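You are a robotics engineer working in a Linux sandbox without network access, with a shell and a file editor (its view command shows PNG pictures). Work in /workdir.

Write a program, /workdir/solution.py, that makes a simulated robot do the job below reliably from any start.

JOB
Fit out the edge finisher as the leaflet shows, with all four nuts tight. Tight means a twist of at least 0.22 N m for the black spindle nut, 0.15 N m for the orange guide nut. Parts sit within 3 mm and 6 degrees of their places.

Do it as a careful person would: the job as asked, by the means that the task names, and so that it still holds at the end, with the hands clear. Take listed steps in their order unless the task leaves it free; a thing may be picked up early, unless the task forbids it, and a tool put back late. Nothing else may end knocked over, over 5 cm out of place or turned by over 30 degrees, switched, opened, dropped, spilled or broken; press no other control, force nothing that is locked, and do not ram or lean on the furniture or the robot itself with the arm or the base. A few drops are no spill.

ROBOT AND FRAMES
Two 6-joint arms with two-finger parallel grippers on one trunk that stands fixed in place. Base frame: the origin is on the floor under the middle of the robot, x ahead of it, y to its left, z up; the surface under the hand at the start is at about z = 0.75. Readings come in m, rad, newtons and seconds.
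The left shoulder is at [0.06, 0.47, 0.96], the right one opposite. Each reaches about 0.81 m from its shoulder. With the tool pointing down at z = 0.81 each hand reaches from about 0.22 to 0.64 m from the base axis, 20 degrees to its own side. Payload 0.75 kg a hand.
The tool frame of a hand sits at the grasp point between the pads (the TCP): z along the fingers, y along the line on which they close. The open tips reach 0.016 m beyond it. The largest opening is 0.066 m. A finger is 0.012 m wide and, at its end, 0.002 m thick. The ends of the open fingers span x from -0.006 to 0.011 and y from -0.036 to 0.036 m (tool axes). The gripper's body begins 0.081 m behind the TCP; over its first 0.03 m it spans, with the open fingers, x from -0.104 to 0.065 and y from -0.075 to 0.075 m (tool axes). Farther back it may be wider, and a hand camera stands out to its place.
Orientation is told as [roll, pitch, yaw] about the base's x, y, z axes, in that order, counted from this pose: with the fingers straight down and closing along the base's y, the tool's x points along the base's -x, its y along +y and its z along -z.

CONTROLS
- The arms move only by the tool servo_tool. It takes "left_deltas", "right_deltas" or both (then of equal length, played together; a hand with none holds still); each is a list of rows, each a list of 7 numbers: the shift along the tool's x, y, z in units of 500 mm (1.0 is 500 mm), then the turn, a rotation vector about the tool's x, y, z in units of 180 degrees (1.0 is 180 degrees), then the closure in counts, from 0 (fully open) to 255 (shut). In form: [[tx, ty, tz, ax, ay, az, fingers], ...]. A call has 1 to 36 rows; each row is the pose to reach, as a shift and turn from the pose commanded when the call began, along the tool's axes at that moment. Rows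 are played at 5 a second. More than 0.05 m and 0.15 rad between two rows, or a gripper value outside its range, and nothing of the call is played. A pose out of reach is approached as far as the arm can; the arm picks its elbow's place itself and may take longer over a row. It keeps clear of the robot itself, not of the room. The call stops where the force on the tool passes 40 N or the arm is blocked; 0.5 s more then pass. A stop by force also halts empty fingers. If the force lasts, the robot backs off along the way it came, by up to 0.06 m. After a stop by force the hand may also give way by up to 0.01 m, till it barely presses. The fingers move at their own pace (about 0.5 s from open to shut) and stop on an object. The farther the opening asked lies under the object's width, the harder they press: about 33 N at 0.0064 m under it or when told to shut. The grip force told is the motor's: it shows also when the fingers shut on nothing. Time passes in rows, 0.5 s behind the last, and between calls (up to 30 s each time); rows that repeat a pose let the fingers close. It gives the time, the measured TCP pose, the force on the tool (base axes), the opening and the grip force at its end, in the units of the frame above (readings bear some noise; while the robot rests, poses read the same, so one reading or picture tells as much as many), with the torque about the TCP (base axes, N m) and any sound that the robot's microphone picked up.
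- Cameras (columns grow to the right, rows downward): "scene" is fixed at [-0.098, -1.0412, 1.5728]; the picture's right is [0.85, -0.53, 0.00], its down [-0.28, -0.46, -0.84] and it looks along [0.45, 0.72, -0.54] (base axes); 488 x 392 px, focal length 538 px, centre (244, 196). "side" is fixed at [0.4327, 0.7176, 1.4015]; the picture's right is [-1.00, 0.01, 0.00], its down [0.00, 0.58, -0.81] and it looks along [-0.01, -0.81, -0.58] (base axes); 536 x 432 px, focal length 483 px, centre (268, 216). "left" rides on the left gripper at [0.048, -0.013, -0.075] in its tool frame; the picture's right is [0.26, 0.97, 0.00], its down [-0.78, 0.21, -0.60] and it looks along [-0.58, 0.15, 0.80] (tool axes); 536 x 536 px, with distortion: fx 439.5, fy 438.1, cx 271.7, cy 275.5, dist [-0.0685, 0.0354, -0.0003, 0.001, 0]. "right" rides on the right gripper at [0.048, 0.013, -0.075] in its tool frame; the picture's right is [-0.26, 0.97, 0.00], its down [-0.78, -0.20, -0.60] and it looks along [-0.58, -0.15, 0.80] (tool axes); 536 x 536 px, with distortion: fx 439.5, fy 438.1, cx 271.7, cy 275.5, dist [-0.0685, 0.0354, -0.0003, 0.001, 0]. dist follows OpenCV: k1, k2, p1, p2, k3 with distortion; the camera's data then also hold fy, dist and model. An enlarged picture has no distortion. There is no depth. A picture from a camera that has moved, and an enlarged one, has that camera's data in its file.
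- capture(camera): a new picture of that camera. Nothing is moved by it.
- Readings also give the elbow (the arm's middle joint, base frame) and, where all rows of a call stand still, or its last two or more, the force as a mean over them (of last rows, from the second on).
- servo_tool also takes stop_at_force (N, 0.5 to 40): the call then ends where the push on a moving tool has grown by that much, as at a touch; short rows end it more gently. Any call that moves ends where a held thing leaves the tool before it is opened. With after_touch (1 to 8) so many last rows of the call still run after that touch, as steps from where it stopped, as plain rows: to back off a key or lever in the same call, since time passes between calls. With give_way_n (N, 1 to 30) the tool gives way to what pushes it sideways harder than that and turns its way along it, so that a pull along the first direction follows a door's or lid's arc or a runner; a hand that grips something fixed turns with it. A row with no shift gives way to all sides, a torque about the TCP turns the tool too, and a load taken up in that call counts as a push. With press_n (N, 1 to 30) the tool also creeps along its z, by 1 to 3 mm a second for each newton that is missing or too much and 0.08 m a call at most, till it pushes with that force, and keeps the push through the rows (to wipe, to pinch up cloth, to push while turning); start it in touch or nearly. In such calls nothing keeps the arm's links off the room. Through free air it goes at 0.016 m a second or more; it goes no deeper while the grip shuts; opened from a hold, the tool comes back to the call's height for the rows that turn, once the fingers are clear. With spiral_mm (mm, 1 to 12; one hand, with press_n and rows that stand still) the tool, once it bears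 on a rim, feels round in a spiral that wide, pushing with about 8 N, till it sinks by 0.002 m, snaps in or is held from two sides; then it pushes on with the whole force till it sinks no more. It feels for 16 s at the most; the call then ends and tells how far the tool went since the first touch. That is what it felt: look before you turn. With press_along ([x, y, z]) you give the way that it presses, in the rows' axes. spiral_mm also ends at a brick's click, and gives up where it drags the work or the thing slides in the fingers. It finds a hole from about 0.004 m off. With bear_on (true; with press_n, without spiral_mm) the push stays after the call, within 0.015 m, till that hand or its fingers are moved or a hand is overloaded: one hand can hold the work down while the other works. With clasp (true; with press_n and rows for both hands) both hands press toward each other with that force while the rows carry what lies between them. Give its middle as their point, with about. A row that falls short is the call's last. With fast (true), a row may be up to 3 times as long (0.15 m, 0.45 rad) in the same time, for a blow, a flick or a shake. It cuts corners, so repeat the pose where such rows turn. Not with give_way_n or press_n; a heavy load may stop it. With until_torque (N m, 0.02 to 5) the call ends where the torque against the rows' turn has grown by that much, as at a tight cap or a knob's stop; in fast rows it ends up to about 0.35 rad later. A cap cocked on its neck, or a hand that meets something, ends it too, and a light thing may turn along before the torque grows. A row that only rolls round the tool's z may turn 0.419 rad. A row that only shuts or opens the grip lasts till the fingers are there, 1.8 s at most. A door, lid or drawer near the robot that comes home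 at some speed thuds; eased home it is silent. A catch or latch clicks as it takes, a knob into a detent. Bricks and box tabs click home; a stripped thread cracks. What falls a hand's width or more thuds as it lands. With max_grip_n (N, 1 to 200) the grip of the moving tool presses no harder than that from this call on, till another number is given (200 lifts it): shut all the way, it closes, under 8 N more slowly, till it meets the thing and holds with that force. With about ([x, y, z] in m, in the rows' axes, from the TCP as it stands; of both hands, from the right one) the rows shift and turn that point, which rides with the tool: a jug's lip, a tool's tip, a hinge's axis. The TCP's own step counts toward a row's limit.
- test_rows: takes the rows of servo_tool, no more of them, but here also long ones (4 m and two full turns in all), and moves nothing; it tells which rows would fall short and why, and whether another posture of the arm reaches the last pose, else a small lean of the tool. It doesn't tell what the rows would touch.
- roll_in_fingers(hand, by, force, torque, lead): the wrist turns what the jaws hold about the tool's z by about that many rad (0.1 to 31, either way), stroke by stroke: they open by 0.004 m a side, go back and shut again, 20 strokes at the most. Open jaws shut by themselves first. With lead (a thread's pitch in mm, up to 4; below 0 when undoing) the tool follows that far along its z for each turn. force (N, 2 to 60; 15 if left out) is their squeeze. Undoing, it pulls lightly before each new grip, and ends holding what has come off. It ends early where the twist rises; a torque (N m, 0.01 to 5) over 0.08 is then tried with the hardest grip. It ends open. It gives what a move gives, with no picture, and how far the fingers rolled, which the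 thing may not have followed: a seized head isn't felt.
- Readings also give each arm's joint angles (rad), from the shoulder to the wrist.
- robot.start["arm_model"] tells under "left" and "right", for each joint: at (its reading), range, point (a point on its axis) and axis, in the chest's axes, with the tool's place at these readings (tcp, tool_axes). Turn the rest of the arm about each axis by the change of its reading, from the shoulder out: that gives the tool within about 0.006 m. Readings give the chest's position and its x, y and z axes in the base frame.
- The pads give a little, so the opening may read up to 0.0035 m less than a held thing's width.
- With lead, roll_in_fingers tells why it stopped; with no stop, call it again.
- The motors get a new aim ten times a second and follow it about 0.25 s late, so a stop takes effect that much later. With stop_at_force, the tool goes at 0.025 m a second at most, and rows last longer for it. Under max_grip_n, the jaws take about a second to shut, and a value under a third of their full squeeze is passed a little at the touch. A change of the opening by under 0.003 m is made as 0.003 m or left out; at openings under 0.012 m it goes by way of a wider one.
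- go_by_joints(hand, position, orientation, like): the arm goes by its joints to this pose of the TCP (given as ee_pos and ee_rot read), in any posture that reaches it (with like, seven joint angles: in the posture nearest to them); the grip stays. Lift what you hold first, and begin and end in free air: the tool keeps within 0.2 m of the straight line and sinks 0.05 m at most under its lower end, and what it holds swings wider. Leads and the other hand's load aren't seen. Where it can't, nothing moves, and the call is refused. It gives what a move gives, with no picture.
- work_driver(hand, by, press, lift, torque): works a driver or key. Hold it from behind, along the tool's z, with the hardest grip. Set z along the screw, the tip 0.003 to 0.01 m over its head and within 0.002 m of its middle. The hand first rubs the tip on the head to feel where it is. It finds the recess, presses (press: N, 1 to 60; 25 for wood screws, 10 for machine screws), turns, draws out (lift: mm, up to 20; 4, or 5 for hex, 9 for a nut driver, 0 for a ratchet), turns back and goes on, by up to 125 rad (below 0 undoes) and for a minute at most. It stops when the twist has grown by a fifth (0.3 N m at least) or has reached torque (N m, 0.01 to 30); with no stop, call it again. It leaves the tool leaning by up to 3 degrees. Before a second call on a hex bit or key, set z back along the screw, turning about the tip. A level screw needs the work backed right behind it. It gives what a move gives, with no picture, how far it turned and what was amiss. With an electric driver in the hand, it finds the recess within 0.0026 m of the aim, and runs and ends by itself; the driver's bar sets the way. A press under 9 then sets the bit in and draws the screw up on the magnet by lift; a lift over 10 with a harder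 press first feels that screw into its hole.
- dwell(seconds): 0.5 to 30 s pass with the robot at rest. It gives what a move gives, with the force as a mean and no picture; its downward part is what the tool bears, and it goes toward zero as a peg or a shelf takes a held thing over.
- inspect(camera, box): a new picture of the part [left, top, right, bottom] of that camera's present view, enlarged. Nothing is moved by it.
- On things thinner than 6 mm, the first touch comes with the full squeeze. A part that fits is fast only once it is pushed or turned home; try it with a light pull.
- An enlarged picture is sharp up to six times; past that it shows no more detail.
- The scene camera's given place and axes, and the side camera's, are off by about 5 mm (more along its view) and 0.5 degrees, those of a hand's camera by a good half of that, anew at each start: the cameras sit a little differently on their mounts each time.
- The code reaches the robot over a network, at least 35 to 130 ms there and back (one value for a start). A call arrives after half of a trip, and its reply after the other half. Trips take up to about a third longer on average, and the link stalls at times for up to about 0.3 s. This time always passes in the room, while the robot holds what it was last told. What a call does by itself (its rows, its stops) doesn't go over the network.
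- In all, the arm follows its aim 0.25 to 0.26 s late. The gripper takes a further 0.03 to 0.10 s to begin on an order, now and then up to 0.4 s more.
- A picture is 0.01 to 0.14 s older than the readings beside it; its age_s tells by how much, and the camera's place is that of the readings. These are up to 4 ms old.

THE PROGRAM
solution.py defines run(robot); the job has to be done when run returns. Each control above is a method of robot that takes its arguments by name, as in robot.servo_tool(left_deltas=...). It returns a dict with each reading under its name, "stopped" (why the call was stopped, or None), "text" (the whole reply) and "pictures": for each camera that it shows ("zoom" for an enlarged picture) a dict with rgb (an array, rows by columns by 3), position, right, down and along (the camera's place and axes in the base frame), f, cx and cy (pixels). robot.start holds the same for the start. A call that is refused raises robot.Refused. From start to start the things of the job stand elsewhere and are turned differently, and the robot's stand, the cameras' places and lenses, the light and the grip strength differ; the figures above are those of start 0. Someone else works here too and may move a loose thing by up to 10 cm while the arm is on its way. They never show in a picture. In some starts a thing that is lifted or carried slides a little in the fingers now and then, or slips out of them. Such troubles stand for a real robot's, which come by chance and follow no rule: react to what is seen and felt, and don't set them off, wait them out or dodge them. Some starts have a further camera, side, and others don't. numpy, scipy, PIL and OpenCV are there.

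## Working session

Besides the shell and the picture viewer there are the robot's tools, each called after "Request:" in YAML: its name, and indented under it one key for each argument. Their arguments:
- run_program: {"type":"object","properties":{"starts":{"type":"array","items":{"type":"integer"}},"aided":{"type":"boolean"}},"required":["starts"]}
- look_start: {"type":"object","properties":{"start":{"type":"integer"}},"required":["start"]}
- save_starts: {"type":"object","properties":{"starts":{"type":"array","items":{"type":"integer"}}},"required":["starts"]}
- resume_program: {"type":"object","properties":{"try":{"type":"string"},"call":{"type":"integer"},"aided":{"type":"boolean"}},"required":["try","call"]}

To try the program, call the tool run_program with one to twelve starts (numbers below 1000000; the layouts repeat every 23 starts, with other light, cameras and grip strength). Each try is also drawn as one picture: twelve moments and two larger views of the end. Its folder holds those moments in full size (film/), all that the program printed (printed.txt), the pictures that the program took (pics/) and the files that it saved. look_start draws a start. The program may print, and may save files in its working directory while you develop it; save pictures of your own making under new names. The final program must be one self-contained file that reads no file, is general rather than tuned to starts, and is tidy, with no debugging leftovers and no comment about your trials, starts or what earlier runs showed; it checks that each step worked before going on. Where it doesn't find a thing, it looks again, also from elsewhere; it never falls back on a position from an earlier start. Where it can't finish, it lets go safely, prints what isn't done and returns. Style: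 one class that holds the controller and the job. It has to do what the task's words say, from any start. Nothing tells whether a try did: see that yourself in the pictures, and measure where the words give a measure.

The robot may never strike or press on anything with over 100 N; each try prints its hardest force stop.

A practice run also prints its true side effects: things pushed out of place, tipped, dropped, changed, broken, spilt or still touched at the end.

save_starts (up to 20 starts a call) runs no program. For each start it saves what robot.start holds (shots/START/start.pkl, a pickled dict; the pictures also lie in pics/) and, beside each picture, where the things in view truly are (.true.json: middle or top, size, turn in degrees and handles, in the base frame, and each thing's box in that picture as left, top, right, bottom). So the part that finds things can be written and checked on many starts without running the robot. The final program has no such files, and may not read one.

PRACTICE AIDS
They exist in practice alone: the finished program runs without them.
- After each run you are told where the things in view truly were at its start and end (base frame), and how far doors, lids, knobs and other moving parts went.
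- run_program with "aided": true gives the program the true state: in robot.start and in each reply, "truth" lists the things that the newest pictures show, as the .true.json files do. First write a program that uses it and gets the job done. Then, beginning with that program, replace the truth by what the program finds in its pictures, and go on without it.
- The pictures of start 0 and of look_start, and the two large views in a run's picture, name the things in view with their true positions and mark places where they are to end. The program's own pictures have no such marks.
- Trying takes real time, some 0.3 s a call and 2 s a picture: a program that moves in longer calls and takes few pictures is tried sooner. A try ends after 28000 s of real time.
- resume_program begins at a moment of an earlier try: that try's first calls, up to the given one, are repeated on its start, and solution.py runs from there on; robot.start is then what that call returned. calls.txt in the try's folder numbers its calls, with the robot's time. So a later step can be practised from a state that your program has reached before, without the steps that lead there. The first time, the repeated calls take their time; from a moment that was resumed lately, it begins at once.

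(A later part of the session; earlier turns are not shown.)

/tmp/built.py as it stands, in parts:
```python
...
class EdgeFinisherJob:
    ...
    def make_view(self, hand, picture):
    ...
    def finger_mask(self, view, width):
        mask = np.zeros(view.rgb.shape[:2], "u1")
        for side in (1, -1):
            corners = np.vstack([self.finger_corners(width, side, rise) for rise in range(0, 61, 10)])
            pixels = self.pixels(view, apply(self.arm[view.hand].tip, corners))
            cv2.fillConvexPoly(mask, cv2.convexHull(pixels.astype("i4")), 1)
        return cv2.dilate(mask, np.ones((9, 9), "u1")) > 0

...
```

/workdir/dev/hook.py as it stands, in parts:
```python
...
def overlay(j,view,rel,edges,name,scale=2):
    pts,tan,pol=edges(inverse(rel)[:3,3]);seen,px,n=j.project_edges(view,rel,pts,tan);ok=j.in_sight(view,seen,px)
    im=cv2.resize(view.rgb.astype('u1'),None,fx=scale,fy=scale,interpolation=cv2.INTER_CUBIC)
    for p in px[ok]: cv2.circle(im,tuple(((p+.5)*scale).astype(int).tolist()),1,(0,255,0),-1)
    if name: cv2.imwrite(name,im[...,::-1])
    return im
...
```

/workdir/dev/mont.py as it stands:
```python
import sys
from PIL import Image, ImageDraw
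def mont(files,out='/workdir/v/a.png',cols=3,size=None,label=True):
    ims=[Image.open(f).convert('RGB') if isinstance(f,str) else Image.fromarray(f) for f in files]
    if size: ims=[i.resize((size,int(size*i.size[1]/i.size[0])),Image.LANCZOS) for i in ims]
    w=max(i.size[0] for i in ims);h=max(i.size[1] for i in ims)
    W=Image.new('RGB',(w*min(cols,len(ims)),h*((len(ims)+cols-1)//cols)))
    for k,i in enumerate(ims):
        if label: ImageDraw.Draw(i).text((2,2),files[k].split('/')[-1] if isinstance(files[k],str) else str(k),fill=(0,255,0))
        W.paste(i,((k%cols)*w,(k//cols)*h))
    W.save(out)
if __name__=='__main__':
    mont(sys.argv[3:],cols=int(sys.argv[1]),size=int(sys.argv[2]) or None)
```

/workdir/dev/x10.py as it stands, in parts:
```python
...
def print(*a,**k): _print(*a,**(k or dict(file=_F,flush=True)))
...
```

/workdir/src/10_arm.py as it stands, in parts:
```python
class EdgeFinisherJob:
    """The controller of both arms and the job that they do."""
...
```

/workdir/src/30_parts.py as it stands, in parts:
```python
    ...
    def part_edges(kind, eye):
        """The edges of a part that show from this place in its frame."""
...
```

```bash
cd /workdir && cat src/45_plan.py src/50_hands.py src/60_job.py
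```

```text
    # -------------------------------------------------------------------------------------- planning

    @staticmethod
    def grasp(kind, lean, height):
        """The fingers' pose on a part, in its frame."""
        height += 3.4 * abs(np.sin(lean))
        return pose(attitude(0, lean), (min(PARTS[kind].height - height, 12) / 2 * np.tan(lean), 0, height))

    def rate(self, hand, kind, tips, relief, lift):
        """The costs of these poses of the fingers round a part, and the room that they have."""
        cost = (self.strain(hand, tips) + self.strain(hand, pose(None, UP * lift) @ tips)) / 2
        room, possible = np.zeros(cost.shape), np.isfinite(cost)
        if possible.any():
            room[possible] = self.clearance(relief, tips[possible], self.hand_points(hand, 2 * (PARTS[kind].radius + SLACK)))
        return np.where(room > 1.5, cost + (np.maximum(10 - room, 0) / 3) ** 2, np.inf), room

    def berths(self, kind, place, relief, lift=50.0, gaps=(0,), grasps=None):
        """For each hand and grasp, the best way for it to face a part at this place or a small gap above."""
        count = {"wax": 4, "guide": 2}.get(kind, 36)
        places = np.array([place @ pose(turn(UP * 2 * np.pi * k / count), UP * gap) for gap in gaps for k in range(count)])
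        grasps = grasps or [(self.grasp(kind, lean, height), (lean / 0.2) ** 2 / 2 + rank)
                            for lean in LEANS for rank, height in enumerate(GRIPS[kind])]
        tips = self.machine @ places @ np.array([grasp for grasp, _ in grasps])[:, None]
        result = []
        for hand in HANDS:
            costs, rooms = self.rate(hand, kind, tips, relief, lift)
            for (grasp, effort), cost, room in zip(grasps, costs + np.repeat(gaps, count) / 3, rooms):
                k = cost.argmin()
                result.append(SimpleNamespace(hand=hand, grasp=grasp, place=places[k], cost=cost[k] + effort,
                                              width=2 * (PARTS[kind].radius + np.clip(SLACK + 0.6 * (room[k] - 4), SLACK, 9))))
        return result

    def free_spots(self, kind, relief):
        """Some places on the bare table, near the robot, where a part can stand."""
        taken = (relief > -PLATE_HEIGHT).astype("u1")
        if kind == "guide":
            taken = cv2.dilate(taken, np.ones((1, 2 * int(GUIDE_HALF_LENGTH) - 50), "u1"))
        spots = lattice((90, 400, 0), 10) + (330, 0, TABLE)
        places = apply(inverse(self.machine), spots)
        room = cv2.distanceTransform(1 - taken, cv2.DIST_L2, 5)[self.cells(places)] - PARTS[kind].radius
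        score = np.where(room > 16, np.minimum(room, 35) - np.abs(spots[:, 1]) / 10 - spots[:, 0] / 20, -np.inf)
        for _ in range(6):
            best = score.argmax()
            if np.isfinite(score[best]):
                yield pose(turn(UP * np.pi / 2), places[best])
            score[np.linalg.norm(spots - spots[best], axis=1) < 55] = -np.inf

    def plan(self, step):
        """The cheapest move of a part toward its site: straight there, or to where another grasp can take it on."""
        def cheapest(part, sources, goals, further=0.0):
            source, goal = min(zip(sources, goals), key=lambda pair: pair[0].cost + pair[1].cost)
            return SimpleNamespace(part=part, source=source, goal=goal, final=not further, cost=source.cost + goal.cost + further)

        x, y, _, top = SITES[step.site]
        low = top - 4 if step.kind in PITCH else step.seat
        relief = self.relief()
        goals = self.berths(step.kind, pose(turn(UP * np.pi / 2), (x, y, low)), relief, top + 12 - low, (0, 5, 10))
        sources = [(part, self.berths(part.kind, part.place, self.relief(part))) for part in self.loose if part.kind == step.kind]
        if not sources:
            raise Setback(f"no {step.kind} is to be seen")
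        plans = [cheapest(*source, goals) for source in sources]
        if min(plan.cost for plan in plans) > RELAY_COST:
            for spot in self.free_spots(step.kind, relief):
                stops = self.berths(step.kind, spot, relief)
                plans += [cheapest(*source, stops, cheapest(None, stops, goals).cost + RELAY_COST) for source in sources]
        best = min(plans, key=lambda plan: plan.cost)
        if np.isinf(best.cost):
            raise Setback(f"there is no room to take the {step.kind} to its place")
        return best

    def plan_strokes(self, nut, seat):
        """The hand, its grasp and the falling run of yaws that turn a nut farthest in one stroke."""
        relief, options = self.relief(nut), []
        seated = pose(None, (*nut.place[:2, 3], seat))
        for hand, arm in self.arm.items():
            yaws = heading(apply(inverse(self.machine), arm.shoulder) * -1 + seated[:3, 3]) + np.arange(2.4, -2.45, -0.1)
            for lean in (0.0, 0.1, 0.2, 0.3, 0.4, 0.5):
                grasp = self.grasp(nut.kind, lean, GRIPS[nut.kind][0])
                tips = np.array([self.machine @ seated @ pose(turn(UP * yaw)) @ grasp for yaw in yaws])
                cost, room = self.rate(hand, nut.kind, tips, relief, nut.place[2, 3] - seat)
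                good = np.r_[False, (cost < 7) & (room > 4), False]
                for first, last in np.flatnonzero(np.diff(good)).reshape(-1, 2):
                    options.append(SimpleNamespace(hand=hand, grasp=grasp, yaws=yaws[first:last],
                                                   worth=(last - first - 1) * (1 - 1.2 * lean) / (1 + cost[first:last].mean() / 8)))
        if not options:
            raise Setback(f"there is no room to turn the {nut.kind}")
        return max(options, key=lambda option: option.worth)

    # -------------------------------------------------------------------------------------- handling

    def measure(self, hand, kind, guess, spread, reach, depth=0.0):
        """Fit a part, at about this pose in the world, in a close picture. Tells its pose and how well it fits."""
        shape = PARTS[kind]
        guess = self.arm[hand].tip @ inverse(self.tip_pose(hand)) @ guess
        if kind == "guide":
            view = self.look(hand)
        else:
            view = self.look_closely(hand, apply(guess, UP * 0.7 * shape.height), 1.2 * shape.radius + 0.3 * shape.height + reach)
        fit = self.fit_part(view, kind, guess, spread, reach, depth)
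        return view.camera @ fit.pose, fit.share

    def lookout(self, hand, part, grasp):
        """Go to where the hand's camera has a part's top in view, if possible straight above this grasp."""
        arm, picture = self.arm[hand], self.robot.start["pictures"][hand]
        width = OPEN * (1 - arm.closure / 255)
        view = SimpleNamespace(picture=picture, rgb=picture["rgb"], hand=hand)
        view.blocked = self.finger_mask(view, width)
        near = self.machine @ part.place @ grasp
        top = apply(self.machine @ part.place, UP * PARTS[part.kind].height)
        ahead = heading(top - arm.shoulder)
        above = [shifted(near, UP * (top[2] + rise - near[2, 3])) for rise in (15, 30, 50, 80)]
        aside = [self.viewpoint(hand, top, ahead + swing, lean, top[2] + rise)
                 for rise in (50, 100, 160) for lean in (0, 0.25, 0.5) for swing in np.arange(-2.1, 2.2, 0.35)]
        best, relief = (-np.inf, None), self.relief()
        for tips, detour in ((above, 0), (aside, 0.15)):
            tips = np.array([self.within_reach(arm, tip) for tip in tips])
            for tip in tips[self.clearance(relief, tips, self.hand_points(hand, width)) > 4]:
                camera = tip @ inverse(arm.tip)
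                shows = self.showing(view, part, camera) * (2.5 if part.kind == "guide" else 1)
                score = min(shows, 0.7) - np.linalg.norm(camera[:3, 3] - top) / 1500 - detour
                best = max(best, (score, tip), key=lambda pair: pair[0])
            if best[0] > 0.45:
                break
        if best[1] is None:
            raise Setback(f"the {part.kind} cannot be looked at")
        self.travel(hand, best[1])
        self.call("dwell", seconds=0.5)

    def locate(self, hand, part, grasp):
        """Look closely at a loose part and correct its place. Tells by how much."""
        self.lookout(hand, part, grasp)
        found, share = self.measure(hand, part.kind, self.machine @ part.place, self.doubt(part.kind, 4), 7)
        if share < 0.42:
            raise Setback(f"the {part.kind} is no longer where it was")
        before, part.place = part.place, levelled(inverse(self.machine) @ found, part.place[2, 3])
        return np.linalg.norm((part.place - before)[:2, 3])

    def lower_round(self, hand, part, grasp):
        """Bring the open fingers down round a part."""
        tip = self.machine @ part.place @ grasp
        above = shifted(tip, UP * max(PARTS[part.kind].height - grasp[2, 3] + 7, 12))
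        self.travel(hand, above)
        self.settle(hand, above, level=0.8, height=3, angle=0.015)
        if above[2, 3] > tip[2, 3] + 14:
            self.move(hand, [shifted(tip, UP * 8)], 5)
        if self.sink(hand, tip[:3, 3], (0, 0, 0)) > 2:
            raise Setback(f"the fingers do not get down round the {part.kind}")
        self.settle(hand, tip, level=0.6, height=1.0, angle=0.05)

    def rise(self, hand, by):
        self.move(hand, [shifted(self.tip_pose(hand), UP * by)], 8)

    def grips(self, hand, kind):
        return -5 < self.opening(hand) - 2 * PARTS[kind].radius < 2.5

    def pick_up(self, hand, part, grasp):
        arm = self.arm[hand]
        self.lower_round(hand, part, grasp)
        self.set_opening(hand, 0, max_grip_n=200)
        if not self.grips(hand, part.kind):
            self.set_opening(hand, 2 * (PARTS[part.kind].radius + SLACK))
            raise Setback(f"the fingers missed the {part.kind}")
        arm.held = SimpleNamespace(kind=part.kind, pose=inverse(self.tip_pose(hand)) @ self.machine @ part.place)
        self.loose = [other for other in self.loose if other is not part]
        self.rise(hand, 25)
        self.check_hold(hand)

    def check_hold(self, hand):
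        """Make sure that the hand still has its part, and see how that sits in the fingers."""
        held = self.arm[hand].held
        if not self.grips(hand, held.kind):
            raise Setback(f"the {held.kind} slipped out of the fingers")
        for reach, tilt in ((3, 0.02), (8, 0.1)):
            found, share = self.measure(hand, held.kind, self.tip_pose(hand) @ held.pose,
                                        [reach, reach, reach, 0.02, tilt, self.doubt(held.kind, 1)[5]], reach, reach - 1)
            if share > 0.45:
                held.pose = inverse(self.tip_pose(hand)) @ found
                return
        raise Setback(f"it does not show how the {held.kind} sits in the fingers")

    def held_place(self, hand):
        return inverse(self.machine) @ self.tip_pose(hand) @ self.arm[hand].held.pose

    def let_go(self, hand, width):
        """Open the fingers. Tells the part as it stands then."""
        arm = self.arm[hand]
        part = SimpleNamespace(kind=arm.held.kind, place=self.held_place(hand))
        self.set_opening(hand, width)
        arm.held = None
        return part

    def set_down(self, way):
        """Put the held part on the table."""
        hand, held = way.hand, self.arm[way.hand].held
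        goal = self.machine @ way.place
        self.travel(hand, shifted(goal, UP * 20) @ inverse(held.pose))
        self.check_hold(hand)
        self.settle(hand, shifted(goal, UP * 8) @ inverse(held.pose), held.pose[:3, 3], level=2, height=2)
        self.sink(hand, goal[:3, 3] - UP, held.pose[:3, 3], push=7)
        part = self.let_go(hand, way.width)
        part.place = levelled(part.place, way.place[2, 3])
        self.loose.append(part)
        self.rise(hand, PARTS[part.kind].height - way.grasp[2, 3] + 15)

    def sight_machine(self, hand):
        """The machine's pose as it shows from where the hand is now."""
        view = self.look(hand)
        fit = self.fit_edges(view, self.machine_edges, inverse(view.camera) @ self.machine, [0.5] * 3 + [0.001] * 3, 9)
        return view.camera @ fit.pose if fit.share > 0.5 and fit.support > 30 else self.machine

    def insert(self, way, step):
        """Lower the held part onto its post or into its socket, and let it go there."""
        hand, held = way.hand, self.arm[way.hand].held
        top = SITES[step.site][3]
        self.travel(hand, self.machine @ levelled(way.place, top + 13) @ inverse(held.pose))
        for miss in ((0, 0), (0, 0), (1.5, 0), (-1.5, 0), (0, 1.5), (0, -1.5)):
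            self.settle(hand, self.machine @ levelled(way.place, top + 8) @ inverse(held.pose), held.pose[:3, 3], level=1, height=2)
            self.check_hold(hand)
            mouth = self.sight_machine(hand) @ levelled(way.place, top) @ pose(None, (*miss, 0))
            self.settle(hand, shifted(mouth, UP * 3) @ inverse(held.pose), held.pose[:3, 3], level=0.3, height=1)
            if 7 - self.sink(hand, mouth[:3, 3] - UP * 7, held.pose[:3, 3]) > (1.8 if step.kind in PITCH else 4):
                break
            self.rise(hand, 8)
        else:
            raise Setback(f"the {step.kind} does not go on the {step.site}")
        if step.kind in PITCH:
            self.start_thread(hand)
        else:
            self.slide_down(hand, way.place[2, 3] + 1)
        self.let_go(hand, way.width)
        height = way.place[2, 3] if step.kind in PITCH else step.seat
        self.fitted.append(SimpleNamespace(kind=step.kind, place=levelled(way.place, height), way=way))
        self.rise(hand, PARTS[step.kind].height - way.grasp[2, 3] + 12)

    def slide_down(self, hand, height):
        """Lower the held part along the post or the socket that guides it."""
        place, point = self.held_place(hand), self.arm[hand].held.pose[:3, 3]
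        if place[2, 3] > height + 12:
            self.follow(hand, [shifted(self.tip_pose(hand), UP * (height + 5 - place[2, 3]))], pace=6, free=False)
        self.sink(hand, apply(self.machine, (*self.held_place(hand)[:2, 3], height)), point, push=7)

    def gauge(self, hand, part):
        """How far above its place a part on the machine stands, or None if it does not show there."""
        found, share = self.measure(hand, part.kind, self.machine @ part.place, [1, 1, 3, 0.005, 0.005, self.doubt(part.kind, 1)[5]], 3, 4)
        offset = (inverse(self.machine) @ found - part.place)[:3, 3]
        return offset[2] if share > 0.42 and np.linalg.norm(offset[:2]) < 3 else None

    # ------------------------------------------------------------------------------------------ nuts

    def round_nut(self, place, grasp, yaws, lead=0.0):
        """The poses of the fingers as they go round a nut's axis, sinking by lead for each turn."""
        return np.array([self.machine @ pose(turn(UP * yaw), place[:3, 3] + UP * lead * (yaw - yaws[0]) / (2 * np.pi)) @ grasp
                         for yaw in yaws])

    def start_thread(self, hand):
        """Give the held nut its first turn, with a light push."""
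        held, place = self.arm[hand].held, self.held_place(hand)
        tips = self.round_nut(shifted(place, -2 * UP), inverse(held.pose), heading(place[:, 0]) - np.arange(0.1, 2.4, 0.1))
        count = np.r_[np.isfinite(self.rate(hand, held.kind, tips, self.relief(), 0)[0]), False].argmin()
        if count:
            self.follow(hand, tips[:count], free=False, until_torque=0.2)

    def nut_yaw(self, way):
        """How far the fingers have gone round the nut."""
        middle = way.yaws.mean()
        return middle + wrap(heading((inverse(self.machine) @ self.tip_pose(way.hand) @ inverse(way.grasp))[:, 0]) - middle)

    def grip_nut(self, way, nut, seat, force):
        """Open the fingers, take them back round the nut, see how high it stands and grip it again."""
        hand = way.hand
        self.set_opening(hand, 2 * PARTS[nut.kind].radius + 12)
        back = self.round_nut(nut.place, way.grasp, np.r_[way.yaws[way.yaws > self.nut_yaw(way)][::-1], way.yaws[0]])
        self.move(hand, back, 40)
        self.settle(hand, back[-1], level=0.7, height=1.5, angle=0.03)
        above = self.gauge(hand, nut)
        if above is None:
            raise Setback(f"the {nut.kind} does not show on its thread")
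        height = nut.place[2, 3] + above
        nut.place[2, 3] = max(nut.place[2, 3] + 0.6 * above, seat)
        self.set_opening(hand, 0, max_grip_n=force)
        if not self.grips(hand, nut.kind):
            raise Setback(f"the fingers missed the {nut.kind}")
        return height - seat

    def tighten(self, step):
        """Run the nut down stroke by stroke with a light grip, then pull it tight."""
        nut, pitch = self.fitted[-1], PITCH[step.kind]
        way = self.plan_strokes(nut, step.seat)
        self.ask_opening(way.hand, 2 * PARTS[nut.kind].radius + 12)
        self.lower_round(way.hand, SimpleNamespace(kind=nut.kind, place=pose(turn(UP * way.yaws[0]), nut.place[:3, 3])), way.grasp)
        turned, idle = 0.0, 0.0
        while turned < 2 * np.pi * ((SITES[step.site][3] - step.seat) / pitch + 2):
            gap = self.grip_nut(way, nut, step.seat, 12)
            stopped = self.follow(way.hand, self.round_nut(nut.place, way.grasp, way.yaws, pitch), free=False, until_torque=0.1)
            stroke = way.yaws[0] - self.nut_yaw(way)
            turned += max(stroke, 0.5)
            idle = idle + stroke if gap < 0.5 else 0.0
            nut.place[2, 3] = max(nut.place[2, 3] - pitch * stroke / (2 * np.pi), step.seat)
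            if nut.place[2, 3] < step.seat + 1.5 and (stopped or idle > 5) and self.pull_tight(way, nut, step.seat):
                self.set_opening(way.hand, 2 * PARTS[nut.kind].radius + 12)
                self.rise(way.hand, 30)
                return
        raise Setback(f"the {step.kind} on the {step.site} does not get tight")

    def pull_tight(self, way, nut, seat):
        """Turn on by small steps with a firm grip. Tells whether the twist has shown the nut tight."""
        self.grip_nut(way, nut, seat, TIGHTENING_GRIP)
        tight, resisted = 0, 0
        for count, tip in enumerate(self.round_nut(nut.place, way.grasp, np.arange(way.yaws[0], way.yaws[-1], -0.03))):
            self.follow(way.hand, [tip], free=False)
            twist = -np.dot(self.reading[way.hand + "_torque"], self.read_tool(way.hand)[:3, 2])
            tight += twist > TWIST[nut.kind]
            resisted += twist > 0.4 * TWIST[nut.kind]
            if tight >= 3 or count > 15 + 10 * resisted:
                break
        return tight >= 3

    # ------------------------------------------------------------------------------------------- job

    def fit(self, step):
        """Bring the next part to its place, by way of the table if one grasp will not do."""
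        for _ in range(6):
            plan = self.plan(step)
            hand, grasp = plan.source.hand, plan.source.grasp
            plan.part.place = plan.source.place
            self.ask_opening(hand, plan.source.width)
            if self.locate(hand, plan.part, grasp) > 3:
                continue
            self.pick_up(hand, plan.part, grasp)
            if plan.final:
                return self.insert(plan.goal, step)
            self.set_down(plan.goal)
        raise Setback(f"the {step.kind} does not get to the {step.site}")

    def check_seat(self, step):
        """See that the part fitted last sits where it belongs."""
        part = self.fitted[-1]
        self.lookout(part.way.hand, part, part.way.grasp)
        above = self.gauge(part.way.hand, part)
        if above is None or above > 4:
            raise Setback(f"the {step.kind} does not sit at its place on the {step.site}")

    def put_aside(self, hand):
        """Set the held part down on a free spot of the table."""
        held, relief = self.arm[hand].held, self.relief()
        ways = [way for spot in self.free_spots(held.kind, relief)
                for way in self.berths(held.kind, spot, relief, grasps=[(inverse(held.pose), 0)]) if way.hand == hand]
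        if not any(np.isfinite(way.cost) for way in ways):
            raise Setback(f"there is no room to set the {held.kind} down")
        self.set_down(min(ways, key=lambda way: way.cost))

    def clear_hands(self):
        """Empty both hands and take them out of the way."""
        for hand, arm in self.arm.items():
            if arm.held and not self.grips(hand, arm.held.kind):
                arm.held = None
            if arm.held:
                self.put_aside(hand)
            elif self.reading[hand + "_grasp_force"] > 3:
                self.set_opening(hand, self.opening(hand) + 2 * SLACK)
        for hand, arm in self.arm.items():
            if not arm.parked:
                self.park(hand)

    def recover(self, index):
        """After a setback, look anew where the parts are, also the one that was thought to be fitted."""
        self.clear_hands()
        doubtful = self.fitted[index:]
        del self.fitted[index:]
        if STEPS[index].kind in self.survey():
            self.fitted += doubtful

    def do_step(self, index):
        step = STEPS[index]
        for attempt in range(ATTEMPTS):
            try:
                if attempt:
                    self.recover(index)
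                if len(self.fitted) == index:
                    self.fit(step)
                return self.tighten(step) if step.kind in PITCH else self.check_seat(step)
            except Setback as setback:
                print(f"Setback: {setback}.")
        raise Setback(f"the {step.kind} could not be fitted to the {step.site}")

    def get_ready(self):
        for hand in HANDS:
            self.park(hand)
        self.find_machine()
        for hand in HANDS:
            self.learn_arm(hand)
        self.survey()
```

```bash
cd /workdir && cat dev/hook.py dev/mk.sh dev/x10.py dev/x11.py dev/off.py dev/shape.py dev/p1.py; ls runs | tail -30; ls runs/032_start1
```

```text
import pickle, time, traceback
class Rec:
    def __init__(s,robot):
        s._r=robot; s.start=robot.start; s.Refused=robot.Refused; s.log=[('start',{},robot.start)]; s.truth=robot.start.get('truth')
    def __getattr__(s,n):
        def f(**kw):
            r=getattr(s._r,n)(**kw)
            if r.get('pictures') and 'truth' in r: s.truth=r['truth']
            s.log.append((n,kw,{k:v for k,v in r.items() if k not in ('pictures','truth')})); return r
        return f
_F=open('o.txt','w')
np.set_printoptions(linewidth=200,suppress=True,precision=2)
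def P(*a): print(*a,file=_F,flush=True)
RESUME=None;RESUME0='/workdir/runs/022_start4/log.pkl'
def run(robot):
    rec=Rec(robot)
    if RESUME:
        job=EdgeFinisherJob.__new__(EdgeFinisherJob);job.__dict__.update(pickle.load(open(RESUME,'rb')));job.robot=rec
        job.reading=robot.start if 'left_ee_pos' in robot.start else job.reading
        rec.start=pickle.load(open(RESUME0,'rb'))[0][2];rec.truth=rec.start.get('truth')
    else: job=EdgeFinisherJob(rec)
    try: experiment(job,rec)
    except Exception: P(traceback.format_exc())
    pickle.dump(rec.log,open('log.pkl','wb'))
    pickle.dump({k:v for k,v in job.__dict__.items() if k!='robot' and not callable(v)},open('state.pkl','wb'))
NAMES={'steel collar':'collar','sanding drum':'drum','grooved burnisher':'burnisher','brass spacer':'spacer','felt buff':'felt','strap guide':'guide','beeswax stick':'wax','little gum jar':'jar','black spindle nut':'black nut','orange guide nut':'orange nut'}
def setup(j,hands=HANDS):
    for h in HANDS: j.park(h)
    j.find_machine();P('machine',j.machine[:3,3])
    for h in hands: j.learn_arm(h)
    P('machine',j.machine[:3,3],[round(s.misfit) for s in j.sightings])
def T0(rec,kind,near=None):
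    c=[t for t in rec.start['truth'] if NAMES.get(t['name'])==kind]
    if near is not None: c.sort(key=lambda t:np.linalg.norm(np.array(t['centre'][:2])*1000-near))
    return np.array([c[0]['centre'][0]*1000,c[0]['centre'][1]*1000,TABLE])
def ST(j,h,tag=''):
    r=j.reading;t=j.tip_pose(h)
    P(tag,'#%d'%(len(j.robot.log)-1),'tip',t[:3,3],'F',r[h+'_ft_force'],'T',r[h+'_torque'],'w %.1f'%j.opening(h),'g',r[h+'_grasp_force'],r.get('stopped') or '',r.get('sound') or '')
def TR(rec,kind,near):
    c=[t for t in rec.truth if NAMES.get(t['name'])==kind]
    c.sort(key=lambda t:np.linalg.norm(np.array(t['centre'][:2])*1000-near[:2]))
    return (c[0]['centre'],c[0]['yaw'],c[0]['tilt']) if c else None
def overlay(j,view,rel,edges,name,scale=2):
    pts,tan,pol=edges(inverse(rel)[:3,3]);seen,px,n=j.project_edges(view,rel,pts,tan);ok=j.in_sight(view,seen,px)
    im=cv2.resize(view.rgb.astype('u1'),None,fx=scale,fy=scale,interpolation=cv2.INTER_CUBIC)
    for p in px[ok]: cv2.circle(im,tuple(((p+.5)*scale).astype(int).tolist()),1,(0,255,0),-1)
    if name: cv2.imwrite(name,im[...,::-1])
    return im
def SAVE(j,name='mid.pkl'):
    pickle.dump({k:v for k,v in j.__dict__.items() if k!='robot'},open(name,'wb'));P('SAVED',name,'at call',len(j.robot.log)-1)
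def TZ(j,h):
    return float(np.array(j.reading[h+'_torque'])@j.read_tool(h)[:3,2])
def tilt(p): return np.degrees(p[:2,2])
def trace(j):
    """log the main calls"""
    C=EdgeFinisherJob
    def wrapm(name,after):
        f=getattr(C,name)
        def g(s,*a,**k):
            n=len(s.robot.log);r=f(s,*a,**k);after(s,r,len(s.robot.log)-n,*a,**k);return r
        setattr(C,name,g)
    lean=lambda g:np.arctan2(g[0,2],-g[2,2])
    N=lambda s:'#%d'%(len(s.robot.log)-1)
    wrapm('plan',lambda s,p,n,st:P(N(s),'PLAN',st.kind,st.site,p.source.hand,'lean %.2f z %.1f'%(lean(p.source.grasp),p.source.grasp[2,3]),'from',p.source.place[:2,3].round(),'yaw %.2f w %.0f c %.1f'%(heading(p.source.place[:,0]),p.source.width,p.source.cost),'to',p.goal.place[:3,3].round(),'yaw %.2f c %.1f'%(heading(p.goal.place[:,0]),p.goal.cost),'' if p.final else 'RELAY'))
    wrapm('plan_strokes',lambda s,w,n,*a:P(N(s),'STROKES',w.hand,'lean %.1f'%lean(w.grasp),w.yaws[[0,-1]]))
    fp=C.fit_part
    def fit_part(s,view,kind,guess,*a):
        f=fp(s,view,kind,guess,*a);s.lastfit=(view,f);return f
    C.fit_part=fit_part
    def meas(s,r,n,h,kind,guess,*a):
        import sys
        who=sys._getframe(2).f_code.co_name;d=difference(guess,r[0]);view,f=s.lastfit;s.lastfit=None
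        m=inverse(s.machine)@r[0]
        P(N(s),'  ',who,'d',d[:3].round(1),np.degrees(d[3:]).round(1),'share %.2f'%r[1],'at',m[:3,3].round(1),'tilt',tilt(m).round(1),'w %.1f'%s.opening(h),TR(s.robot,kind,r[0][:3,3]) if s.robot.truth else '')
        if PICS: pickle.dump((view.picture,view.hand,view.camera,s.opening(h),s.machine,kind,inverse(view.camera)@guess,a,f.pose),open('m_%04d.pkl'%(len(s.robot.log)-1),'wb'))
        if PICS: overlay(s,view,f.pose,lambda e:s.part_edges(kind,e),'o_%04d.jpg'%(len(s.robot.log)-1),1)
    wrapm('measure',meas)
    wrapm('sight_machine',lambda s,m,n,h:P(N(s),'   sight',(apply(m,s.held_place(h)[:3,3])-apply(s.machine,s.held_place(h)[:3,3])).round(2),np.degrees(difference(s.machine,m)[3:]).round(2)))
    F=lambda s,h:np.round(s.reading[h+'_ft_force']).tolist()
    wrapm('sink',lambda s,r,n,h,*a,**k:P(N(s),'   sink left %.1f in %d'%(r,n),'F',F(s,h),s.held_place(h)[:3,3].round(1) if s.arm[h].held else ''))
    wrapm('settle',lambda s,r,n,h,*a,**k:(n>9 or VERB) and P(N(s),'   settle',r.round(1),'in',n))
    lg=C.let_go
    def let_go(s,h,w):
        P(N(s),'   let go at',s.held_place(h)[:3,3].round(1),'tilt',tilt(s.held_place(h)).round(1),'F',F(s,h));return lg(s,h,w)
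    C.let_go=let_go
    cl=C.call
    def call(s,name,**k):
        r=cl(s,name,**k)
        if r.get('stopped') or r.get('sound'): P(N(s),'   !!',r.get('stopped'),r.get('sound'))
        if name=='servo_tool':
            for h in HANDS:
                if np.linalg.norm(r[h+'_ft_force'])>27: P(N(s),'   !! force',h,r[h+'_ft_force'])
        return r
    C.call=call
    fo=C.follow
    def follow(s,h,*a,**k):
        import sys
        who=sys._getframe(1).f_code.co_name;r=fo(s,h,*a,**k)
        if who in('pull_tight','tighten','start_thread'): P(N(s),'     ',who,'Tz %.2f'%TZ(s,h),'T',s.reading[h+'_torque'],'F',F(s,h),'yaw %.2f'%heading(-s.tip_pose(h)[:,0]),'w %.1f'%s.opening(h))
        return r
    C.follow=follow
    wrapm('take_stock',lambda s,r,n,v:P(N(s),'STOCK missing',r,'weakest',[(p.kind,round(float(p.score),2)) for p in sorted(s.loose,key=lambda p:p.score)[:3]]))
PICS=True;VERB=False
#!/bin/bash
cd /workdir; cat src/[0-8]*.py dev/hook.py "$@" > solution.py; python3 -m py_compile solution.py; date
RESUME='/workdir/runs/028_start4/mid.pkl';RESUME0='/workdir/runs/028_start4/log.pkl'
_print=print
def print(*a,**k): _print(*a,**(k or dict(file=_F,flush=True)))
def experiment(j,rec):
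    trace(j)
    if not RESUME: j.get_ready();SAVE(j)
    for i in range(len(j.fitted),len(STEPS)):
        j.do_step(i)
        SAVE(j,'mid%d.pkl'%len(j.fitted))
def experiment(j,rec):
    trace(j);j.get_ready();SAVE(j)
    pickle.dump((j.loose,j.clutter),open('stock.pkl','wb'))
    seen=set()
    for part in sorted(j.loose,key=lambda p:p.place[1,3]):
        if part.kind in seen: continue
        ways=sorted(j.berths(part.kind,part.place,j.relief(part)),key=lambda w:w.cost)
        w=ways[0]
        if not np.isfinite(w.cost): continue
        seen.add(part.kind);part.place=w.place;j.ask_opening(w.hand,66)
        try:
            j.lookout(w.hand,part,w.grasp)
            f,s=j.measure(w.hand,part.kind,j.machine@part.place,j.doubt(part.kind,4),7)
            if s<.25: continue
            j.rise(w.hand,45);j.call('dwell',seconds=.5)
            j.measure(w.hand,part.kind,f,j.doubt(part.kind,4),3)
        except Setback as e: P(e)
import sys,pickle,glob,types,numpy as np,cv2,time,json
sys.path.insert(0,'/workdir/dev')
from mont import mont
np.set_printoptions(linewidth=200,suppress=True,precision=2)
_src=''.join(open(f).read() for f in sorted(glob.glob('/workdir/src/[0-8]*.py')))
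open('/tmp/built.py','w').write(_src)
exec(compile(_src,'/tmp/built.py','exec'))
def job(start):
    return EdgeFinisherJob(SimpleNamespace(start=start,Refused=Exception))
def shot(s): return pickle.load(open(f'/workdir/shots/{s}/start.pkl','rb'))
def rdir(r): return glob.glob(f'/workdir/runs/{r:03d}_*')[0] if isinstance(r,int) else f'/workdir/runs/{r}'
def runlog(r): return pickle.load(open(rdir(r)+'/log.pkl','rb'))
def runstate(r): return pickle.load(open(rdir(r)+'/state.pkl','rb'))
def overlay(j,view,rel,edges,scale=1):
    pts,tan,pol=edges(inverse(rel)[:3,3]);seen,px,n=j.project_edges(view,rel,pts,tan);ok=j.in_sight(view,seen,px)
    im=cv2.resize(view.rgb.astype('u1'),None,fx=scale,fy=scale,interpolation=cv2.INTER_CUBIC)
    for p in px[ok]: cv2.circle(im,tuple(((p+.5)*scale).astype(int).tolist()),1,(0,255,0),-1)
    return im
def at(j,L,i):
    while 'left_ee_pos' not in L[i][2]: i-=1
    j.reading=L[i][2]
NAMES={'steel collar':'collar','sanding drum':'drum','grooved burnisher':'burnisher','brass spacer':'spacer','felt buff':'felt','strap guide':'guide','beeswax stick':'wax','little gum jar':'jar','black spindle nut':'black nut','orange guide nut':'orange nut'}
def survey(name):
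    d=f'/workdir/runs/{name}/';L=pickle.load(open(d+'log.pkl','rb'));j=job(L[0][2]);st=pickle.load(open(d+'state.pkl','rb'))
    for h,a in st.pop('arm').items(): j.arm[h].__dict__.update(a.__dict__)
    j.__dict__.update(st)
    vs=[]
    for o in pickle.load(open(d+'views.pkl','rb')):
        v=j.make_view(o.hand,o.picture);v.hand,v.tool,v.angles,v.camera,v.blocked,v.tag=o.hand,o.tool,o.angles,o.camera,o.blocked,o.tag;vs.append(v)
    T=[(NAMES[t['name']],np.array(t['centre'])*1000,np.radians(t['yaw'])) for t in L[0][2]['truth'] if t['name'] in NAMES]
    return j,vs,T
from off import *
import off
def tune(j,k,data,fields=('radius','face','rim','drop','mouth'),rounds=3,tilt=.002):
    # data: list of (view, relative pose)
    def score(upd=False):
        tot=0
        for d in data:
            f=j.fit_edges(d[0],lambda e:j.part_edges(k,e),d[2],[3,3,3,tilt,tilt,.02 if k in('wax','guide') else .001],3,d[1])
            pts,tan,pol=j.part_edges(k,inverse(f.pose)[:3,3]);seen,px,n=j.project_edges(d[0],f.pose,pts,tan);u=j.in_sight(d[0],seen,px)
            if u.sum()<8: continue
            o,s=j.scan(d[0],px[u],n[u],pol[u],4);tot+=(s*np.exp(-.5*(o/1.2)**2)).max(1).mean()
            if upd: d[1]=f.pose
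        return tot/len(data)
    for d in data: d.append(d[1])
    best=score(True)
    for step in (.2,.1,.05)[:rounds]:
        for rep in range(2):
            for fl in fields:
                if not getattr(PARTS[k],fl): continue
                for sg in (1,-1):
                    while True:
                        old=PARTS[k];PARTS[k]=old._replace(**{fl:round(getattr(old,fl)+sg*step,2)});s=score()
                        if s>best+1e-4: best=score(True)
                        else: PARTS[k]=old;break
    print(k,tuple(PARTS[k]),'%.3f'%best,'z',np.array([(d[0].camera@d[1])[2,3]-750 for d in data]))
exec(open('/workdir/dev/off.py').read())
import os
for n in sys.argv[1:]:
    name=f'026_start{n}';cache=f'/tmp/stock_{n}.pkl'
    j,vs,_=survey(name)
    if os.path.exists(cache): j.loose,j.clutter=pickle.load(open(cache,'rb'))
    else:
        t=time.time();miss=j.take_stock([v for v in vs if v.tag=='survey']);print('missing',miss,'%.1fs'%(time.time()-t))
        pickle.dump((j.loose,j.clutter),open(cache,'wb'))
    cv2.imwrite(f'/tmp/relief_{n}.png',cv2.applyColorMap(np.clip(30*np.sqrt(j.relief()+PLATE_HEIGHT),0,255).astype('u1')[::-1,::-1],cv2.COLORMAP_JET))
    out=[];t=time.time()
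    lean=lambda g:np.arctan2(g[0,2],-g[2,2])
    for st in STEPS:
        for k in range(3):
            try: p=j.plan(st)
            except Setback as e:
                out.append('FAIL '+str(e)+str([q.place[:2,3].round() for q in j.loose if q.kind==st.kind]));c=[q for q in j.loose if q.kind==st.kind];p=SimpleNamespace(part=c[0] if c else SimpleNamespace(kind=st.kind));break
            out.append('%s%s%s%.1f c%.0f+%.0f%s'%(st.kind,'' if p.final else '>',p.source.hand[0].upper(),lean(p.source.grasp),p.source.cost,p.goal.cost,' g%d'%(p.goal.place[2,3]-st.seat) if p.final and st.kind not in PITCH and p.goal.place[2,3]>st.seat+.1 else ''))
            p.part.place=p.goal.place
            if p.final: break
        j.loose=[q for q in j.loose if q is not p.part];j.fitted.append(p.part)
        x,y,_,top=SITES[st.site]
        if st.kind in PITCH:
            p.part.place=pose(None,(x,y,top-4));s=j.plan_strokes(p.part,st.seat);out.append('[%s%.1f %.1f]'%(s.hand[0],lean(s.grasp),s.yaws[0]-s.yaws[-1]))
        p.part.place=pose(turn(UP*np.pi/2),(x,y,st.seat))
    print(n,j.machine[:2,3].round(),'%.0fs'%(time.time()-t),'; '.join(out))
print(j.arm['left'].limits.T)
016_start4
017_start4
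018_start4
019_start4
020_start4
021_start4
022_start4
023_start4
024_start4
025_start4
026_start0
026_start1
026_start10
026_start11
026_start2
026_start3
026_start4
026_start5
026_start6
026_start7
026_start8
026_start9
027_start7
028_start4
029_start4
030_start4
031_start4
032_start1
032_start3
032_start9
calls.txt
film
film.png
log.pkl
m_0101.pkl
m_0104.pkl
m_0108.pkl
m_0111.pkl
m_0115.pkl
m_0118.pkl
m_0122.pkl
m_0125.pkl
m_0129.pkl
m_0132.pkl
m_0136.pkl
m_0139.pkl
m_0142.pkl
m_0145.pkl
m_0151.pkl
m_0154.pkl
mid.pkl
o.txt
o_0101.jpg
o_0104.jpg
o_0108.jpg
o_0111.jpg
o_0115.jpg
o_0118.jpg
o_0122.jpg
o_0125.jpg
o_0129.jpg
o_0132.jpg
o_0136.jpg
o_0139.jpg
o_0142.jpg
o_0145.jpg
o_0151.jpg
o_0154.jpg
pics
printed.txt
solution.py
state.pkl
stock.pkl
```

```bash
cd /workdir && cat > dev/closeups.py <<'EOF'
from off import *
def load(pattern='/workdir/runs/0[23][0-9]_start*/m_*.pkl'):
    out={}
    for f in sorted(glob.glob(pattern)):
        pic,hand,cam,op,mach,kind,guess,args,fp=pickle.load(open(f,'rb'))
        out.setdefault(kind,[]).append(SimpleNamespace(f=f,pic=pic,hand=hand,cam=cam,op=op,mach=mach,kind=kind,guess=guess,args=args,fp=fp))
    return out
_jobs={}
def prep(d):
    rd=d.f.rsplit('/',1)[0]
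    if rd not in _jobs:
        L=pickle.load(open(rd+'/log.pkl','rb'));st=pickle.load(open(rd+'/state.pkl','rb'))
        j=EdgeFinisherJob.__new__(EdgeFinisherJob);j.__dict__.update(st);j.robot=SimpleNamespace(start=L[0][2]);_jobs[rd]=j
    j=_jobs[rd];j.machine=d.mach
    v=j.make_view(d.hand,d.pic);v.camera=d.cam;v.blocked=j.finger_mask(v,d.op);d.view=v;d.j=j
    return d
if __name__=='__main__':
    D=load()
    print({k:len(v) for k,v in D.items()})
    ims=[]
    for k in sys.argv[1:]:
        for d in D[k][:8]:
            ims.append(d.pic['rgb'])
    print([i.shape for i in ims[:3]])
    ims=[cv2.resize(i,(380,380),interpolation=cv2.INTER_AREA) for i in ims]
    while len(ims)%4: ims.append(ims[0]*0)
    im=np.vstack([np.hstack(ims[i:i+4]) for i in range(0,len(ims),4)])
    im=(255*(im/255.)**.7).astype('u1')
    cv2.imwrite('/workdir/v/a.png',im[...,::-1])
EOF
cd dev && python3 closeups.py drum "black nut"
```

```text
{'jar': 16, 'wax': 18, 'collar': 20, 'drum': 9, 'burnisher': 6, 'orange nut': 6, 'spacer': 4, 'black nut': 6, 'felt': 6, 'guide': 2}
[(536, 536, 3), (536, 536, 3), (536, 536, 3)]
```

View /workdir/v/a.png

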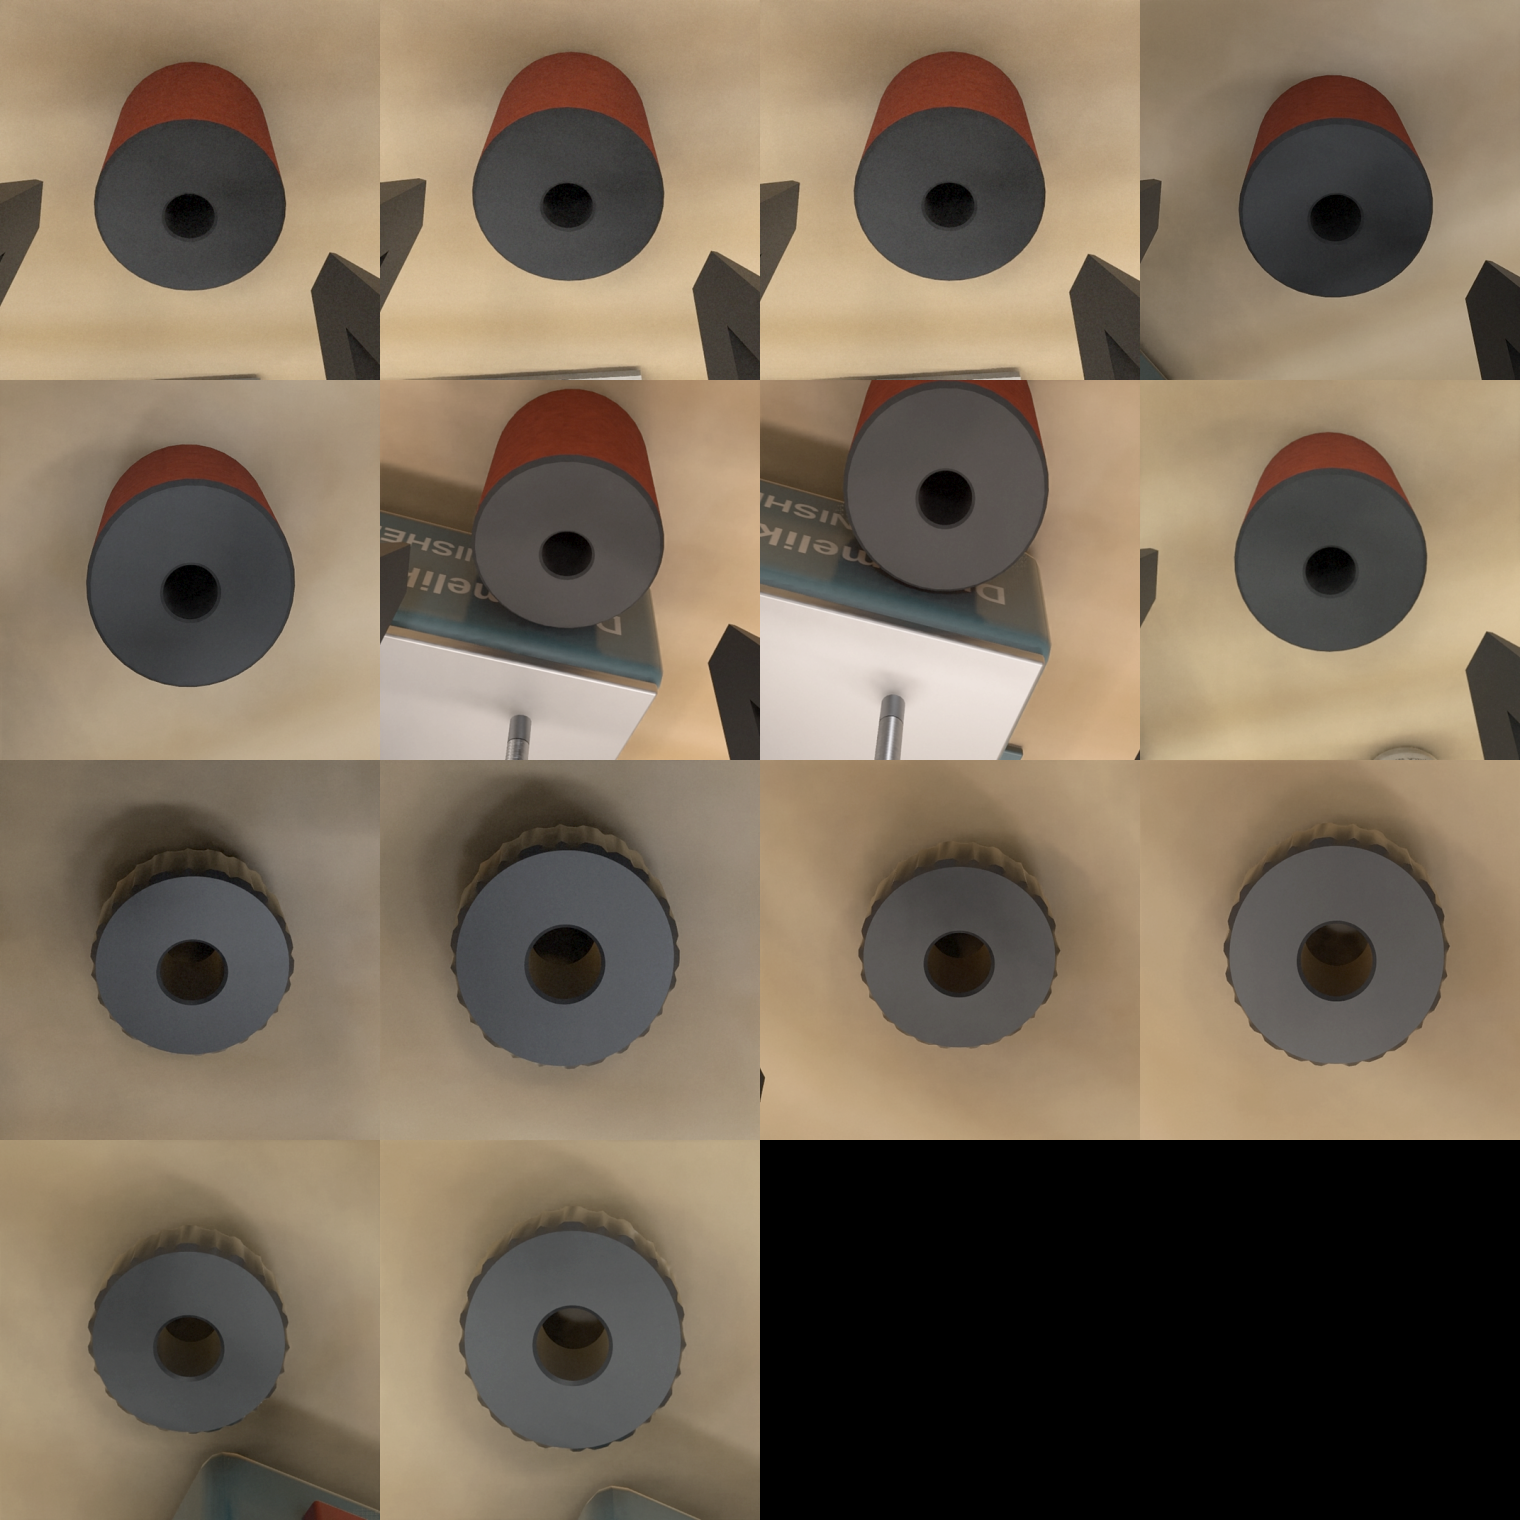

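```bash
cd /workdir/dev && cat > polar.py <<'EOF'
from closeups import *
D=load()
rows=[]
for k in sys.argv[1:]:
    ims=[]
    for d in D[k][::max(1,len(D[k])//3)][:3]:
        prep(d);j=d.j
        im=overlay(j,d.view,d.fp,lambda e:j.part_edges(k,e),1)
        im=(255*(im/255.)**.7).astype('u1');ims.append(im)
    while len(ims)<3: ims.append(ims[0]*0)
    rows.append(np.hstack(ims))
cv2.imwrite('/workdir/v/a.png',np.vstack(rows)[...,::-1])
EOF
python3 polar.py jar wax felt
```

```text
(no output)
```

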